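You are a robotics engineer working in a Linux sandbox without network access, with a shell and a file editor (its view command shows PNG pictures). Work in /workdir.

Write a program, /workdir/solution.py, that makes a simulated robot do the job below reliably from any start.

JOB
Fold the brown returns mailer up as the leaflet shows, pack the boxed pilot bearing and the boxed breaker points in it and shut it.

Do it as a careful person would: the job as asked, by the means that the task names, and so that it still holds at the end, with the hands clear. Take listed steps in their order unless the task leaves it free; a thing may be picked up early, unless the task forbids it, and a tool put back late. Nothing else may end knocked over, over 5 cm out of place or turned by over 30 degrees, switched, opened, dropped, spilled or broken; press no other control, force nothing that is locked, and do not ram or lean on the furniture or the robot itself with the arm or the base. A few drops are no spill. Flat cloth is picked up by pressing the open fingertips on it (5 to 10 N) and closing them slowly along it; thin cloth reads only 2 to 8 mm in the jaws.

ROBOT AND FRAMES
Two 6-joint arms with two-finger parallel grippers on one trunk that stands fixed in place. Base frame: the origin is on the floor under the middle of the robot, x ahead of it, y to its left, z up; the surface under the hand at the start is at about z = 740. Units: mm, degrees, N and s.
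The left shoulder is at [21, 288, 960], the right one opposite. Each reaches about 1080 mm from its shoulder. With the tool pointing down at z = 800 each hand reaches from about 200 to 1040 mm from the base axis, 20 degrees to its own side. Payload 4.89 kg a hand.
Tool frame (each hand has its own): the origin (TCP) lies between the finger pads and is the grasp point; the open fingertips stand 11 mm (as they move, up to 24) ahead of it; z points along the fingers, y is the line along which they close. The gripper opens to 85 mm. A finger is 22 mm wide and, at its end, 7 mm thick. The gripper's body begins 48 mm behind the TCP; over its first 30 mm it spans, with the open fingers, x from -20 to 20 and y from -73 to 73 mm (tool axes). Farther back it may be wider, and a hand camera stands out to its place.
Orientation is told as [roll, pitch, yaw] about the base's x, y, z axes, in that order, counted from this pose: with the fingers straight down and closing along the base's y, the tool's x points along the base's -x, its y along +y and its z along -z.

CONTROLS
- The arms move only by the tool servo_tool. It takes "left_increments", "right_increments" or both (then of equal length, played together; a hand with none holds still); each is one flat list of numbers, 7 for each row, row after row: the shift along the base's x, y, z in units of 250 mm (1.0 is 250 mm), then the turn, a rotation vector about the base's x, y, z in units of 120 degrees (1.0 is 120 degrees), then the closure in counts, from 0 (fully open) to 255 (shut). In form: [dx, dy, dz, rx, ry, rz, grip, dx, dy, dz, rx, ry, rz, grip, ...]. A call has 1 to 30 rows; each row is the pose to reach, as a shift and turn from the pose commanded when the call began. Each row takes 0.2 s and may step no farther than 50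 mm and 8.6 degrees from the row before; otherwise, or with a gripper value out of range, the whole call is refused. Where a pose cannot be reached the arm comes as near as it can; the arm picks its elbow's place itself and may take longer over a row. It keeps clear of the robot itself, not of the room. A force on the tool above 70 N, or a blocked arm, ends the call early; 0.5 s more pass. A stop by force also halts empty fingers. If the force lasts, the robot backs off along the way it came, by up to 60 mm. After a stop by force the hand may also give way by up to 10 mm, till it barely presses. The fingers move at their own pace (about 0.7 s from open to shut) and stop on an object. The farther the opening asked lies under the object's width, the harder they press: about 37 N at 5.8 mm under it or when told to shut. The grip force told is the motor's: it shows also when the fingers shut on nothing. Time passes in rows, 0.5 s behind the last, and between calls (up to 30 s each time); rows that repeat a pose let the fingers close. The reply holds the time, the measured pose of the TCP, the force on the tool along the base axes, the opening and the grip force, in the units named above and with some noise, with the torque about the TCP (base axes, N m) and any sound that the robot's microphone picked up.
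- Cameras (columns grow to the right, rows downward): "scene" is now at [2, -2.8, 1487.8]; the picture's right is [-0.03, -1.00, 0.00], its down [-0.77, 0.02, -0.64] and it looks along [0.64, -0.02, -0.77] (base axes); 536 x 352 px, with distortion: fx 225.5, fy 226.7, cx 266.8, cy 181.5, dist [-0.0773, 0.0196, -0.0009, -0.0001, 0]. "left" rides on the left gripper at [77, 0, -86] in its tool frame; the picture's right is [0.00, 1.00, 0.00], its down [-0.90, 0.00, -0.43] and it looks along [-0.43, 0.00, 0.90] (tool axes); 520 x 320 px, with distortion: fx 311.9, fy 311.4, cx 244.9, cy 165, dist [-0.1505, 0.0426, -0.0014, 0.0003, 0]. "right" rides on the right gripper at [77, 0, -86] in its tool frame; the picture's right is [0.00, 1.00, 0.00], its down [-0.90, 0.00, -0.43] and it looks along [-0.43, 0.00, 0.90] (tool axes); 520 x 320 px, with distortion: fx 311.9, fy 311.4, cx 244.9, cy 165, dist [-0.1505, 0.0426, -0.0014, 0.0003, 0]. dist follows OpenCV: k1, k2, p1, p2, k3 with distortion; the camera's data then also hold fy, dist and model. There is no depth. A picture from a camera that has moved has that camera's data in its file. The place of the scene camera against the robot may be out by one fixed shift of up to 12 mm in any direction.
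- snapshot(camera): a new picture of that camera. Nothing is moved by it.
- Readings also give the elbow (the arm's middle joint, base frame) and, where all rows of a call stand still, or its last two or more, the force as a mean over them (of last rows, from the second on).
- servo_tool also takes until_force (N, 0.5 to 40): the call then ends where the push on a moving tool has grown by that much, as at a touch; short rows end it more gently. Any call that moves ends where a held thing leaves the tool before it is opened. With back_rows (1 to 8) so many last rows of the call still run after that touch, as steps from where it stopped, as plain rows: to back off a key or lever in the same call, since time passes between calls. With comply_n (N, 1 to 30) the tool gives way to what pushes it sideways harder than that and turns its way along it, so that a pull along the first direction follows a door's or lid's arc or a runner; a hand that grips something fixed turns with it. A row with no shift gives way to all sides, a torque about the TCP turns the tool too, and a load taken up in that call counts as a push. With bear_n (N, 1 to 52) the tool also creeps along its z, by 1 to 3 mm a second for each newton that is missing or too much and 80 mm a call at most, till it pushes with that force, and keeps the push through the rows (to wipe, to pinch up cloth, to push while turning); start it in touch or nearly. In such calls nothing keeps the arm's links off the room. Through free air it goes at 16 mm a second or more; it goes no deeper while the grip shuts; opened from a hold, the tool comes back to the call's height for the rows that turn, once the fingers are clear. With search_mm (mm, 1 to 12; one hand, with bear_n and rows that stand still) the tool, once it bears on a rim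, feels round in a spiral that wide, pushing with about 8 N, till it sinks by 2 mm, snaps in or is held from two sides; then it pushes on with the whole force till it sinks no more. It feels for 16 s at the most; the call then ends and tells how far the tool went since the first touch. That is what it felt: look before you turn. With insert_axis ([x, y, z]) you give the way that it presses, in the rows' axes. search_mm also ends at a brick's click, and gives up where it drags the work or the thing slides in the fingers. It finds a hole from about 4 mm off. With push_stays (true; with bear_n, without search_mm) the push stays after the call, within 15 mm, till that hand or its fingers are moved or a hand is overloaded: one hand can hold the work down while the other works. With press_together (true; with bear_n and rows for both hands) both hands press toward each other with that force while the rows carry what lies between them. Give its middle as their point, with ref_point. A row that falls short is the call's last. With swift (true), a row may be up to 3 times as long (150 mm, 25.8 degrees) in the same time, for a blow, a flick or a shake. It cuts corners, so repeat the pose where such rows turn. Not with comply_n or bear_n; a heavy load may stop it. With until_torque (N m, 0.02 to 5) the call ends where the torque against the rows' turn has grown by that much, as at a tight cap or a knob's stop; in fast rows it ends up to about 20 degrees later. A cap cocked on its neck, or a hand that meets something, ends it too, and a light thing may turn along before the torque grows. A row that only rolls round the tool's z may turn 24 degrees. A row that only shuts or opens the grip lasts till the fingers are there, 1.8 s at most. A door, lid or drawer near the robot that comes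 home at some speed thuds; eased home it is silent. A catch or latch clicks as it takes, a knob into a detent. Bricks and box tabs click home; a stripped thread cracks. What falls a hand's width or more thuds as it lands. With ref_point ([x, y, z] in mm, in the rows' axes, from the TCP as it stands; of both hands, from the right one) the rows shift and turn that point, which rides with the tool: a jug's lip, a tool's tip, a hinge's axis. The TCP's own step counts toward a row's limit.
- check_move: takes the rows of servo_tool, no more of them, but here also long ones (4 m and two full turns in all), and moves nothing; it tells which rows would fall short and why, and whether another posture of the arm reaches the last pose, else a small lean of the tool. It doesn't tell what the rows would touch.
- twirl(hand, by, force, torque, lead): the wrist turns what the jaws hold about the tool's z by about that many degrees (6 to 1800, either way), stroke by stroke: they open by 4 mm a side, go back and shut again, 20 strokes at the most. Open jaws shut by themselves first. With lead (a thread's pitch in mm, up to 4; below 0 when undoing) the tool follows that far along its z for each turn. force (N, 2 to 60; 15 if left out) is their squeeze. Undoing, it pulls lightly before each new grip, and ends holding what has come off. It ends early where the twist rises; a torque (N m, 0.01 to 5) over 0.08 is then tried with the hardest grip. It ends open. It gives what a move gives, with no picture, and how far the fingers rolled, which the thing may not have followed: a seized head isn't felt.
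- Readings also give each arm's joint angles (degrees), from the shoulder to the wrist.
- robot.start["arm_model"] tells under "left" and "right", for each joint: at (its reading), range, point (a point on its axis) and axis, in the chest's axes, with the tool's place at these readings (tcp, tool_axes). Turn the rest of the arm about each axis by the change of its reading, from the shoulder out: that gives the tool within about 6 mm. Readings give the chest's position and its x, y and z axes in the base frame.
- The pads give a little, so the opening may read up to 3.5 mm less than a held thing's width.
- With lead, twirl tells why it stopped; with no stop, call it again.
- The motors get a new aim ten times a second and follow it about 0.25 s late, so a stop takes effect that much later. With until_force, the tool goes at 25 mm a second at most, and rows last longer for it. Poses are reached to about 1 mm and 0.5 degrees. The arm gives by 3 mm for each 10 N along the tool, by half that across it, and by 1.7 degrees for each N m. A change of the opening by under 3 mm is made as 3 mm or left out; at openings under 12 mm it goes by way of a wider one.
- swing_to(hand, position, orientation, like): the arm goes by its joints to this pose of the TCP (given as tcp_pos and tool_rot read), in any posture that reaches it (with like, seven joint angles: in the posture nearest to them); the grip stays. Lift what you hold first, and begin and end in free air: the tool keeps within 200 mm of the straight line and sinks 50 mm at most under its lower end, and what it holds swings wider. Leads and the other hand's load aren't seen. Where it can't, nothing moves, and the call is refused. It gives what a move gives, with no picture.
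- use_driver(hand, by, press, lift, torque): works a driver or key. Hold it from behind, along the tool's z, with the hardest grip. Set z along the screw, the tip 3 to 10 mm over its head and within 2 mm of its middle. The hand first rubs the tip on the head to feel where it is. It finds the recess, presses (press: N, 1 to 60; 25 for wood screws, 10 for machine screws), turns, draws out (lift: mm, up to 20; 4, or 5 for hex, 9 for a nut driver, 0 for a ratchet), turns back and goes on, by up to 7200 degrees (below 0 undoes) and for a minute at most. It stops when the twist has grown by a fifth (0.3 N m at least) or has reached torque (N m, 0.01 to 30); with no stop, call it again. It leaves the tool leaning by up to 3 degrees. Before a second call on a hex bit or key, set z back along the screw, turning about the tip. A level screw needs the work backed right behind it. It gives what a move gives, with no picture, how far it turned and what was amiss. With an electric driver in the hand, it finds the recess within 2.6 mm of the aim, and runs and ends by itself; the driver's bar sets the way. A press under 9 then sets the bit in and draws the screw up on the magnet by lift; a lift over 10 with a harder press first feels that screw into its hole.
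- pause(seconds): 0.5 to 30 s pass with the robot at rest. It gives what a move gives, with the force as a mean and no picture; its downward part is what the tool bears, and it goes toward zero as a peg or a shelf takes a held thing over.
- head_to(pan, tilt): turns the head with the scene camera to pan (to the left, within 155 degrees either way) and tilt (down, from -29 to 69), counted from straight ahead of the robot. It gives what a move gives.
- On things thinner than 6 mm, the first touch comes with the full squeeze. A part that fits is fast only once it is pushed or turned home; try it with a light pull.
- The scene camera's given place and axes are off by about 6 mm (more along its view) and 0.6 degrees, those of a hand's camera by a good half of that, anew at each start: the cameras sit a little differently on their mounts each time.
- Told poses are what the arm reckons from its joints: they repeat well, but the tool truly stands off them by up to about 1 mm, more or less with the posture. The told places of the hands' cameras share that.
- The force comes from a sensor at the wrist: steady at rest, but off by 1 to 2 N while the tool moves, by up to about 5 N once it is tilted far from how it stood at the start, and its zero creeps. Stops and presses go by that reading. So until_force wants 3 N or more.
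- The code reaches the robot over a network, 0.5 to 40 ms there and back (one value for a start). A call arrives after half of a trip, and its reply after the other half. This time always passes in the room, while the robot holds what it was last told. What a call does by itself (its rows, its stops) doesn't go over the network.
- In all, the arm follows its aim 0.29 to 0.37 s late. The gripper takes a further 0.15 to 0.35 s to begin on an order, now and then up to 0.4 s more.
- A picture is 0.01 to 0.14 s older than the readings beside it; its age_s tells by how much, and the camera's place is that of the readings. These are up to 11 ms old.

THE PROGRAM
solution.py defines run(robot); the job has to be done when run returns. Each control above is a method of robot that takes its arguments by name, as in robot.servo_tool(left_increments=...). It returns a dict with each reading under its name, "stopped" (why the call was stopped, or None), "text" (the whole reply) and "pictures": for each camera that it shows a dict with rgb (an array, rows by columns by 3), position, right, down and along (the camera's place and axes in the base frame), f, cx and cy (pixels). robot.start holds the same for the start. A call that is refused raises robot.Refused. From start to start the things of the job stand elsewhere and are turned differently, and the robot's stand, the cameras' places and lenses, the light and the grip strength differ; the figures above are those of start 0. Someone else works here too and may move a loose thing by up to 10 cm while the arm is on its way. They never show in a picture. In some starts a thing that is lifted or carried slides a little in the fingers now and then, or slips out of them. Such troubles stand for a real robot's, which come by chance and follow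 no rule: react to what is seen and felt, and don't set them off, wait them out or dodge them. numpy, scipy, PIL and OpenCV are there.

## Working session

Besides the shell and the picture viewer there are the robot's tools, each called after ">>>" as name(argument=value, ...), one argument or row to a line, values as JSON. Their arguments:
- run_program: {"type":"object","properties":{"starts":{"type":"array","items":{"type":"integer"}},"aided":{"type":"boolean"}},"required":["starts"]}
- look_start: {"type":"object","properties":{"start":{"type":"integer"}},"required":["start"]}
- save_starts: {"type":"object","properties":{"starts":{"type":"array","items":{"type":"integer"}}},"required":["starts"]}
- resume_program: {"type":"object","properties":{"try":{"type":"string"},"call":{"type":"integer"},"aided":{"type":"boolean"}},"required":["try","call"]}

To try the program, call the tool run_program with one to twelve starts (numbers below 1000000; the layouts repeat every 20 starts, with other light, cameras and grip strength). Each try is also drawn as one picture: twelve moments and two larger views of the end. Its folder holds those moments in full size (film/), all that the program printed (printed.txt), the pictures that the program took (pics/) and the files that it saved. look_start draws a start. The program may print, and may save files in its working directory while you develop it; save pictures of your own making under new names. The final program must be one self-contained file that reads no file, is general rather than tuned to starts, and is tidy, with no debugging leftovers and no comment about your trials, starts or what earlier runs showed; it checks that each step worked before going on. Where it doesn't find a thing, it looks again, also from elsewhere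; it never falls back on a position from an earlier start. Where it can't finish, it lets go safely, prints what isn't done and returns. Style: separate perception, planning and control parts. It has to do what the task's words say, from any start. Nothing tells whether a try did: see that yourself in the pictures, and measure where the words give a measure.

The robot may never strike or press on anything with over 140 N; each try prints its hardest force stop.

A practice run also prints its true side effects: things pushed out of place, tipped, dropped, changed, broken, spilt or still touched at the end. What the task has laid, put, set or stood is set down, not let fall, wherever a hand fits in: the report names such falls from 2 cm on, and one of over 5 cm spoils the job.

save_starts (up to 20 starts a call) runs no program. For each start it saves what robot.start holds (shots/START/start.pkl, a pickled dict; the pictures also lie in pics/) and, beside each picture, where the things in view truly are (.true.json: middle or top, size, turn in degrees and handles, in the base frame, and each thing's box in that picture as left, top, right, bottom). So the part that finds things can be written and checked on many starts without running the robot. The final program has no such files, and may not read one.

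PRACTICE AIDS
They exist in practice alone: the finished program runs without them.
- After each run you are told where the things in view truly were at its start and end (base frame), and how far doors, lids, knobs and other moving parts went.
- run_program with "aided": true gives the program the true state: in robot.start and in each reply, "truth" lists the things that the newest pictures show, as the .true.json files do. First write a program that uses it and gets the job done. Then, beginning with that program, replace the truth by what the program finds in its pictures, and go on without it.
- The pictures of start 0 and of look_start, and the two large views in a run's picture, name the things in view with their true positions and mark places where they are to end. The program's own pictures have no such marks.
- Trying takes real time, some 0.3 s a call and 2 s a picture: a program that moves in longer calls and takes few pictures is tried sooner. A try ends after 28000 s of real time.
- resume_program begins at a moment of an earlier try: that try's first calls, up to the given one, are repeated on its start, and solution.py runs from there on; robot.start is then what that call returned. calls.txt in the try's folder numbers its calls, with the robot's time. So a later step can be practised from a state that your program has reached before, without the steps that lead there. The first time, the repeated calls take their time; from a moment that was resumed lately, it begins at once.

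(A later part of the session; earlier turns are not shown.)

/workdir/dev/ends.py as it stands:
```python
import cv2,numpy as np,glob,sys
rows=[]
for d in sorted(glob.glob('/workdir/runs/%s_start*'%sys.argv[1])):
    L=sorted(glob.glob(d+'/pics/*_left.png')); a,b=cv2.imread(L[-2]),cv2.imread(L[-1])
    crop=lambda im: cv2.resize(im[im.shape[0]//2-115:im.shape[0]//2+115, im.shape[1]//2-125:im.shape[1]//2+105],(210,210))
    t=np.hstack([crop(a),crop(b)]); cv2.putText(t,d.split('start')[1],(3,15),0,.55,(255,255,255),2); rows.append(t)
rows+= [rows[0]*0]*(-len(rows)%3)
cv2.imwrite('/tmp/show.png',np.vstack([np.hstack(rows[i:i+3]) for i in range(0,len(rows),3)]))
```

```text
truly, at the end (base frame, mm): brown returns mailer left wall top middle [571.0, 91.0, 804.0], turned to 92.5 degrees (shut 90.0, open 0.0); brown returns mailer right wall top middle [571.0, -79.0, 804.0], turned to 92.1 degrees (shut 90.0, open 0.0); brown returns mailer left lid wing middle [572.0, 83.0, 779.0], turned to 89.0 degrees (shut 90.0, open 0.0); brown returns mailer left outer wall middle [571.0, 94.0, 773.0], turned to 89.6 degrees (shut 90.0, open 0.0); brown returns mailer right lid wing middle [572.0, -72.0, 779.0], turned to 89.1 degrees (shut 90.0, open 0.0); brown returns mailer left inner wall middle [571.0, 87.0, 774.0], turned to 86.9 degrees (shut 90.0, open 0.0); brown returns mailer right outer wall middle [571.0, -83.0, 773.0], turned to 89.6 degrees (shut 90.0, open 0.0); brown returns mailer right inner wall middle [571.0, -76.0, 774.0], turned to 87.2 degrees (shut 90.0, open 0.0); brown returns mailer lid middle [571.0, 6.0, 802.0], turned to 91.5 degrees (shut 90.0, open 0.0); brown returns mailer back wall middle [622.0, 6.0, 773.0], turned to 91.1 degrees (shut 90.0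, open 0.0); brown returns mailer front wall middle [519.0, 6.0, 773.0], turned to 89.2 degrees (shut 90.0, open 0.0); mailer leaflet middle [972.0, 115.0, 873.0], turned -100.0 degrees
truly, parts that move: brown returns mailer left inner wall turns from 90 (shut) to 0 (open) degrees: -0 at the start, -0 to 109 on the way, 86.9 at the end; brown returns mailer right lid wing turns from 90 (shut) to 0 (open) degrees: 0 at the start, 0 to 165.8 on the way, 89.1 at the end; brown returns mailer right back ear turns from 90 (shut) to 0 (open) degrees: 0 at the start, -49.6 to 161.1 on the way, 89.4 at the end; brown returns mailer left wall top turns from 90 (shut) to 0 (open) degrees: -0 at the start, -0 to 98.2 on the way, 92.5 at the end; brown returns mailer right inner wall turns from 90 (shut) to 0 (open) degrees: -0 at the start, -0 to 108.7 on the way, 87.2 at the end; brown returns mailer left outer wall turns from 90 (shut) to 0 (open) degrees: -0 at the start, -0 to 90.4 on the way, 89.6 at the end; brown returns mailer right wall top turns from 90 (shut) to 0 (open) degrees: -0 at the start, -0 to 99.1 on the way, 92.1 at the end; brown returns mailer lid turns from 90 (shut) to 0 (open) degrees: -0 at the start, -31.9 to 91.5 on the way, 91.5 at the end
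The mailer is folded, packed and shut.

start 277: the program ran to its end; ended at 484 s after 277 calls; force stops 0; side effects: none; picture: runs/097_start277/film.png
truly, at the start (base frame, mm): brown returns mailer middle [659.0, -85.0, 741.0], turned -87.0 degrees; boxed pilot bearing middle [654.0, 281.0, 749.0], turned 104.0 degrees; brown returns mailer inside top [663.0, -85.0, 743.0], turned -87.0 degrees; boxed breaker points middle [731.0, -444.0, 749.0], turned 55.0 degrees; brown returns mailer left front ear middle [572.0, 18.0, 741.0], turned to -0.0 degrees (shut 90.0, open 0.0); brown returns mailer left inner wall middle [650.0, 103.0, 741.0], turned to -0.0 degrees (shut 90.0, open 0.0); brown returns mailer left wall top middle [651.0, 69.0, 741.0], turned to -0.0 degrees (shut 90.0, open 0.0); brown returns mailer right inner wall middle [668.0, -274.0, 741.0], turned to -0.0 degrees (shut 90.0, open 0.0); brown returns mailer left outer wall middle [653.0, 35.0, 741.0], turned to -0.0 degrees (shut 90.0, open 0.0); brown returns mailer right wall top middle [666.0, -240.0, 741.0], turned to -0.0 degrees (shut 90.0, open 0.0); brown returns mailer right outer wall middle [665.0, -205.0, 741.0], turned to -0.0 degrees (shut 90.0, open 0.0); brown returns mailer right back ear middle [746.0, -189.0, 741.0], turned to 0.0 degrees (shut 90.0, open 0.0); brown returns mailer left back ear middle [735.0, 26.0, 741.0], turned to 0.0 degrees (shut 90.0, open 0.0); brown returns mailer front wall middle [576.0, -89.0, 741.0], turned to 0.0 degrees (shut 90.0, open 0.0); brown returns mailer right front ear middle [583.0, -197.0, 741.0], turned to -0.0 degrees (shut 90.0, open 0.0); brown returns mailer right lid wing middle [828.0, -177.0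, 741.0], turned to 0.0 degrees (shut 90.0, open 0.0)
truly, at the end (base frame, mm): brown returns mailer right wall top middle [574.0, -78.0, 804.0], turned to 91.9 degrees (shut 90.0, open 0.0); brown returns mailer left wall top middle [568.0, 93.0, 804.0], turned to 92.1 degrees (shut 90.0, open 0.0); brown returns mailer right lid wing middle [575.0, -70.0, 779.0], turned to 89.2 degrees (shut 90.0, open 0.0); brown returns mailer left lid wing middle [570.0, 84.0, 779.0], turned to 90.8 degrees (shut 90.0, open 0.0); brown returns mailer right outer wall middle [574.0, -81.0, 773.0], turned to 89.6 degrees (shut 90.0, open 0.0); brown returns mailer left outer wall middle [568.0, 96.0, 773.0], turned to 89.6 degrees (shut 90.0, open 0.0); brown returns mailer right inner wall middle [574.0, -74.0, 774.0], turned to 87.4 degrees (shut 90.0, open 0.0); brown returns mailer left inner wall middle [568.0, 89.0, 774.0], turned to 87.2 degrees (shut 90.0, open 0.0); brown returns mailer lid middle [571.0, 7.0, 802.0], turned to 91.5 degrees (shut 90.0, open 0.0); brown returns mailer back wall middle [622.0, 9.0, 773.0], turned to 91.1 degrees (shut 90.0, open 0.0); brown returns mailer front wall middle [519.0, 6.0, 773.0], turned to 89.2 degrees (shut 90.0, open 0.0); mailer leaflet middle [1058.0, -106.0, 873.0], turned -81.0 degrees
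truly, parts that move: brown returns mailer left front ear turns from 90 (shut) to 0 (open) degrees: -0 at the start, -0 to 172 on the way, 89.5 at the end; brown returns mailer left inner wall turns from 90 (shut) to 0 (open) degrees: -0 at the start, -0 to 109.8 on the way, 87.2 at the end; brown returns mailer left wall top turns from 90 (shut) to 0 (open) degrees: -0 at the start, -0 to 98 on the way, 92.1 at the end; brown returns mailer right inner wall turns from 90 (shut) to 0 (open) degrees: -0 at the start, -0.2 to 110 on the way, 87.4 at the end; brown returns mailer left outer wall turns from 90 (shut) to 0 (open) degrees: -0 at the start, -0 to 90.4 on the way, 89.6 at the end; brown returns mailer right wall top turns from 90 (shut) to 0 (open) degrees: -0 at the start, -0 to 99.1 on the way, 91.9 at the end; brown returns mailer right outer wall turns from 90 (shut) to 0 (open) degrees: -0 at the start, -0 to 90.4 on the way, 89.6 at the end; brown returns mailer right back ear turns from 90 (shut) to 0 (open) degrees: 0 at the start, -59 to 166 on the way, 89.5 at the end
The mailer is folded, packed and shut.

start 278: the program ran to its end; ended at 479 s after 287 calls; force stops 0; side effects: none; picture: runs/097_start278/film.png
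truly, at the start (base frame, mm): brown returns mailer middle [579.0, -6.0, 741.0], turned -78.0 degrees; boxed pilot bearing middle [692.0, 248.0, 749.0], turned -22.0 degrees; brown returns mailer inside top [583.0, -5.0, 743.0], turned -78.0 degrees; boxed breaker points middle [616.0, -333.0, 749.0], turned 131.0 degrees; brown returns mailer left inner wall middle [539.0, 179.0, 741.0], turned to -0.0 degrees (shut 90.0, open 0.0); brown returns mailer left wall top middle [547.0, 145.0, 741.0], turned to -0.0 degrees (shut 90.0, open 0.0); brown returns mailer left back ear middle [636.0, 116.0, 741.0], turned to 0.0 degrees (shut 90.0, open 0.0); brown returns mailer right inner wall middle [619.0, -191.0, 741.0], turned to -0.0 degrees (shut 90.0, open 0.0); brown returns mailer left outer wall middle [554.0, 111.0, 741.0], turned to -0.0 degrees (shut 90.0, open 0.0); brown returns mailer left lid wing middle [719.0, 126.0, 741.0], turned to 0.0 degrees (shut 90.0, open 0.0); brown returns mailer right wall top middle [612.0, -157.0, 741.0], turned to -0.0 degrees (shut 90.0, open 0.0); brown returns mailer left front ear middle [477.0, 82.0, 741.0], turned to -0.0 degrees (shut 90.0, open 0.0); brown returns mailer right outer wall middle [605.0, -123.0, 741.0], turned to -0.0 degrees (shut 90.0, open 0.0); brown returns mailer right back ear middle [682.0, -94.0, 741.0], turned to 0.0 degrees (shut 90.0, open 0.0); brown returns mailer right front ear middle [522.0, -128.0, 741.0], turned to -0.0 degrees (shut 90.0, open 0.0); brown returns mailer back wall middle [661.0, 12.0, 741.0], turned to -0.0 degrees (shut 90.0, open 0.0)
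truly, at the end (base frame, mm): brown returns mailer left wall top middle [574.0, 87.0, 804.0], turned to 92.2 degrees (shut 90.0, open 0.0); brown returns mailer right wall top middle [570.0, -83.0, 804.0], turned to 92.2 degrees (shut 90.0, open 0.0); brown returns mailer left lid wing middle [576.0, 79.0, 779.0], turned to 90.2 degrees (shut 90.0, open 0.0); brown returns mailer right lid wing middle [572.0, -75.0, 779.0], turned to 90.1 degrees (shut 90.0, open 0.0); brown returns mailer left outer wall middle [575.0, 90.0, 773.0], turned to 89.6 degrees (shut 90.0, open 0.0); brown returns mailer right outer wall middle [570.0, -87.0, 773.0], turned to 89.6 degrees (shut 90.0, open 0.0); brown returns mailer left inner wall middle [574.0, 83.0, 774.0], turned to 87.2 degrees (shut 90.0, open 0.0); brown returns mailer right inner wall middle [571.0, -80.0, 774.0], turned to 87.2 degrees (shut 90.0, open 0.0); brown returns mailer lid middle [573.0, 2.0, 802.0], turned to 91.5 degrees (shut 90.0, open 0.0); brown returns mailer back wall middle [623.0, 1.0, 773.0], turned to 91.1 degrees (shut 90.0, open 0.0); brown returns mailer front wall middle [521.0, 3.0, 773.0], turned to 89.2 degrees (shut 90.0, open 0.0); mailer leaflet middle [1004.0, 51.0, 873.0], turned -92.0 degrees
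truly, parts that move: brown returns mailer left inner wall turns from 90 (shut) to 0 (open) degrees: -0 at the start, -0 to 108.9 on the way, 87.2 at the end; brown returns mailer left wall top turns from 90 (shut) to 0 (open) degrees: -0 at the start, -0 to 98.2 on the way, 92.2 at the end; brown returns mailer left back ear turns from 90 (shut) to 0 (open) degrees: 0 at the start, -50.2 to 164.3 on the way, 89.4 at the end; brown returns mailer right inner wall turns from 90 (shut) to 0 (open) degrees: -0 at the start, -0 to 109.6 on the way, 87.2 at the end; brown returns mailer left outer wall turns from 90 (shut) to 0 (open) degrees: -0 at the start, -0 to 90.4 on the way, 89.6 at the end; brown returns mailer left lid wing turns from 90 (shut) to 0 (open) degrees: 0 at the start, 0 to 168.8 on the way, 90.2 at the end; brown returns mailer right wall top turns from 90 (shut) to 0 (open) degrees: -0 at the start, -0 to 98.1 on the way, 92.2 at the end; brown returns mailer left front ear turns from 90 (shut) to 0 (open) degrees: -0 at the start, -0 to 167.9 on the way, 89.4 at the end
The mailer is folded, packed and shut.

start 279: the program ran to its end; ended at 483 s after 286 calls; force stops 0; side effects: none; picture: runs/097_start279/film.png
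truly, at the start (base frame, mm): brown returns mailer middle [567.0, 134.0, 741.0], turned -85.0 degrees; boxed pilot bearing middle [659.0, 397.0, 749.0], turned -29.0 degrees; brown returns mailer inside top [571.0, 135.0, 743.0], turned -85.0 degrees; boxed breaker points middle [645.0, -291.0, 749.0], turned -96.0 degrees; brown returns mailer right inner wall middle [582.0, -54.0, 741.0], turned to -0.0 degrees (shut 90.0, open 0.0); brown returns mailer right wall top middle [579.0, -20.0, 741.0], turned to -0.0 degrees (shut 90.0, open 0.0); brown returns mailer right outer wall middle [576.0, 15.0, 741.0], turned to -0.0 degrees (shut 90.0, open 0.0); brown returns mailer right front ear middle [494.0, 21.0, 741.0], turned to -0.0 degrees (shut 90.0, open 0.0); brown returns mailer right back ear middle [657.0, 34.0, 741.0], turned to 0.0 degrees (shut 90.0, open 0.0); brown returns mailer left inner wall middle [552.0, 323.0, 741.0], turned to -0.0 degrees (shut 90.0, open 0.0); brown returns mailer left wall top middle [554.0, 289.0, 741.0], turned to -0.0 degrees (shut 90.0, open 0.0); brown returns mailer left back ear middle [639.0, 248.0, 741.0], turned to 0.0 degrees (shut 90.0, open 0.0); brown returns mailer left lid wing middle [723.0, 247.0, 741.0], turned to 0.0 degrees (shut 90.0, open 0.0); brown returns mailer front wall middle [484.0, 128.0, 741.0], turned to 0.0 degrees (shut 90.0, open 0.0); brown returns mailer left outer wall middle [557.0, 254.0, 741.0], turned to -0.0 degrees (shut 90.0, open 0.0); brown returns mailer right lid wing middle [739.0, 48.0, 741.0], turned to 0.0 degrees (shut 90.0, open 0.0)
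truly, at the end (base frame, mm): brown returns mailer left wall top middle [569.0, 87.0, 804.0], turned to 92.4 degrees (shut 90.0, open 0.0); brown returns mailer right wall top middle [576.0, -84.0, 804.0], turned to 92.4 degrees (shut 90.0, open 0.0); brown returns mailer left lid wing middle [571.0, 78.0, 779.0], turned to 90.1 degrees (shut 90.0, open 0.0); brown returns mailer right lid wing middle [577.0, -76.0, 779.0], turned to 89.1 degrees (shut 90.0, open 0.0); brown returns mailer left outer wall middle [568.0, 90.0, 773.0], turned to 89.6 degrees (shut 90.0, open 0.0); brown returns mailer right outer wall middle [576.0, -87.0, 773.0], turned to 89.6 degrees (shut 90.0, open 0.0); brown returns mailer left inner wall middle [569.0, 83.0, 774.0], turned to 86.9 degrees (shut 90.0, open 0.0); brown returns mailer right inner wall middle [576.0, -80.0, 774.0], turned to 87.0 degrees (shut 90.0, open 0.0); brown returns mailer lid middle [573.0, 1.0, 802.0], turned to 91.5 degrees (shut 90.0, open 0.0); brown returns mailer back wall middle [623.0, 4.0, 773.0], turned to 91.1 degrees (shut 90.0, open 0.0); brown returns mailer front wall middle [521.0, -1.0, 773.0], turned to 89.2 degrees (shut 90.0, open 0.0); mailer leaflet middle [1013.0, -13.0, 873.0], turned -101.0 degrees
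truly, parts that move: brown returns mailer right inner wall turns from 90 (shut) to 0 (open) degrees: -0 at the start, -0 to 110.1 on the way, 87 at the end; brown returns mailer right wall top turns from 90 (shut) to 0 (open) degrees: -0 at the start, -0 to 98.8 on the way, 92.4 at the end; brown returns mailer right outer wall turns from 90 (shut) to 0 (open) degrees: -0 at the start, -0 to 90.4 on the way, 89.6 at the end; brown returns mailer right front ear turns from 90 (shut) to 0 (open) degrees: -0 at the start, -0 to 168.8 on the way, 89.5 at the end; brown returns mailer right back ear turns from 90 (shut) to 0 (open) degrees: 0 at the start, -56.7 to 163.5 on the way, 89.4 at the end; brown returns mailer left inner wall turns from 90 (shut) to 0 (open) degrees: -0 at the start, -0 to 108.9 on the way, 86.9 at the end; brown returns mailer left wall top turns from 90 (shut) to 0 (open) degrees: -0 at the start, -0 to 98.1 on the way, 92.4 at the end; brown returns mailer left back ear turns from 90 (shut) to 0 (open) degrees: 0 at the start, -51.9 to 161.2 on the way, 89.4 at the end
The mailer is folded, packed and shut.
```

```bash
cd /workdir; cmp solution.py dev/final_097.py && echo same; python3 dev/ends.py 097; cat runs/097_start*/printed.txt; echo; python3 - <<'E'
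import cv2,glob,numpy as np,os
fs=sorted(glob.glob('runs/097_start268/pics/*.png'))
print([os.path.basename(f)[:-4] for f in fs][-62:])
E
```

```text
same
Could not pack the boxed breaker points: the part slipped out
The mailer is folded, packed and shut.
The mailer is folded, packed and shut.
The mailer is folded, packed and shut.
The mailer is folded, packed and shut.
The mailer is folded, packed and shut.
The mailer is folded, packed and shut.
The mailer is folded, packed and shut.
The mailer is folded, packed and shut.
The mailer is folded, packed and shut.
The mailer is folded, packed and shut.
The mailer is folded, packed and shut.
The mailer is folded, packed and shut.

['076_left', '105_scene', '106_left', '107_right', '109_scene', '110_left', '111_right', '119_scene', '120_left', '135_scene', '136_left', '146_scene', '147_right', '161_scene', '162_right', '185_scene', '186_left', '203_scene', '204_left', '205_right', '206_scene', '208_left', '210_left', '214_scene', '215_right', '224_scene', '225_left', '228_scene', '229_left', '230_right', '231_scene', '233_right', '235_right', '245_scene', '246_left', '247_right', '249_scene', '250_left', '251_right', '253_scene', '254_left', '257_scene', '258_right', '260_scene', '262_right', '264_right', '268_scene', '269_left', '278_scene', '279_right', '291_scene', '292_left', '293_right', '304_scene', '305_left', '306_right', '319_scene', '320_left', '321_right', '347_scene', '348_left', '349_right']
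```

View /tmp/show.png

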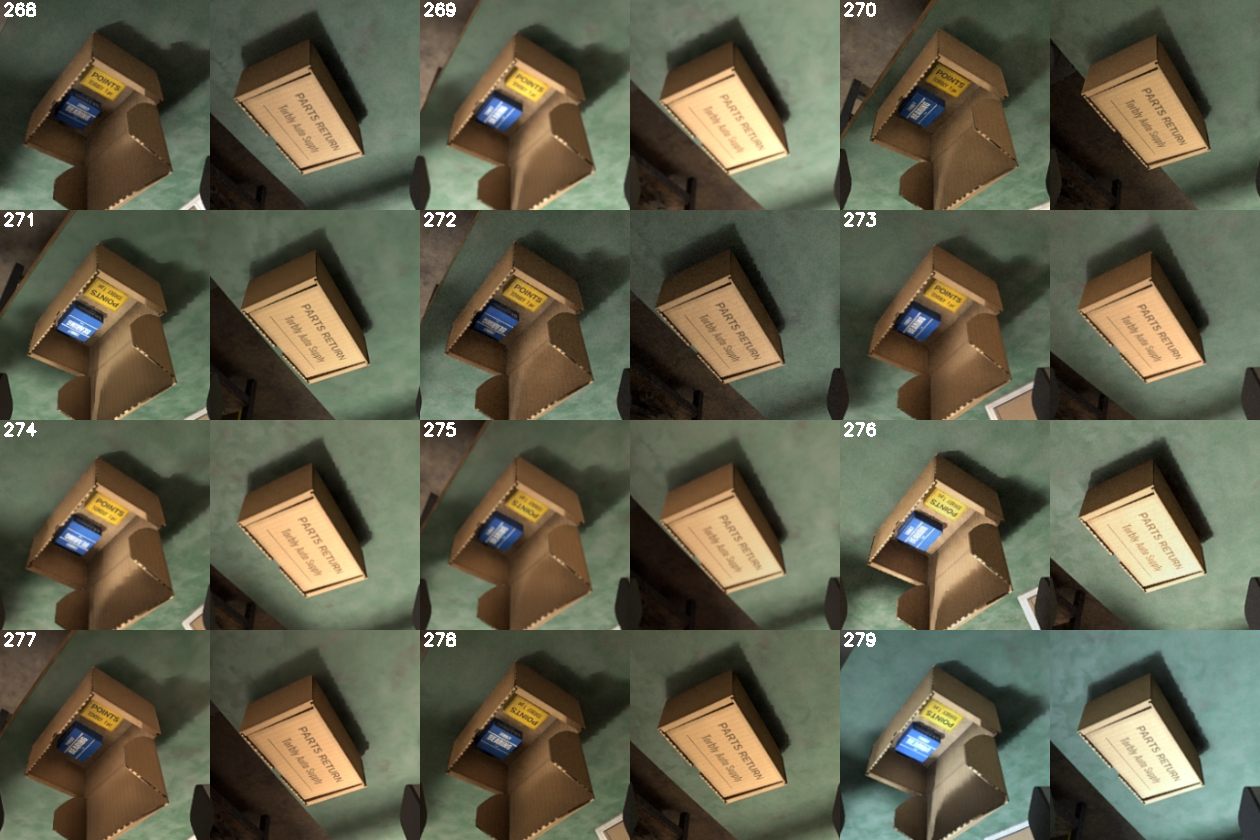

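```bash
cd /workdir && python3 - <<'E'
import cv2,numpy as np
names="231_scene 235_right 245_scene 249_scene 260_scene 264_right".split()
t=[]
for n in names:
    im=cv2.imread('runs/097_start268/pics/%s.png'%n); im=cv2.resize(im,(536,352)); cv2.putText(im,n,(3,15),0,.55,(255,255,255),2); t.append(im)
cv2.imwrite('/tmp/a.png',np.vstack([np.hstack(t[i:i+3]) for i in range(0,6,3)]))
E
```

```text
(no output)
```

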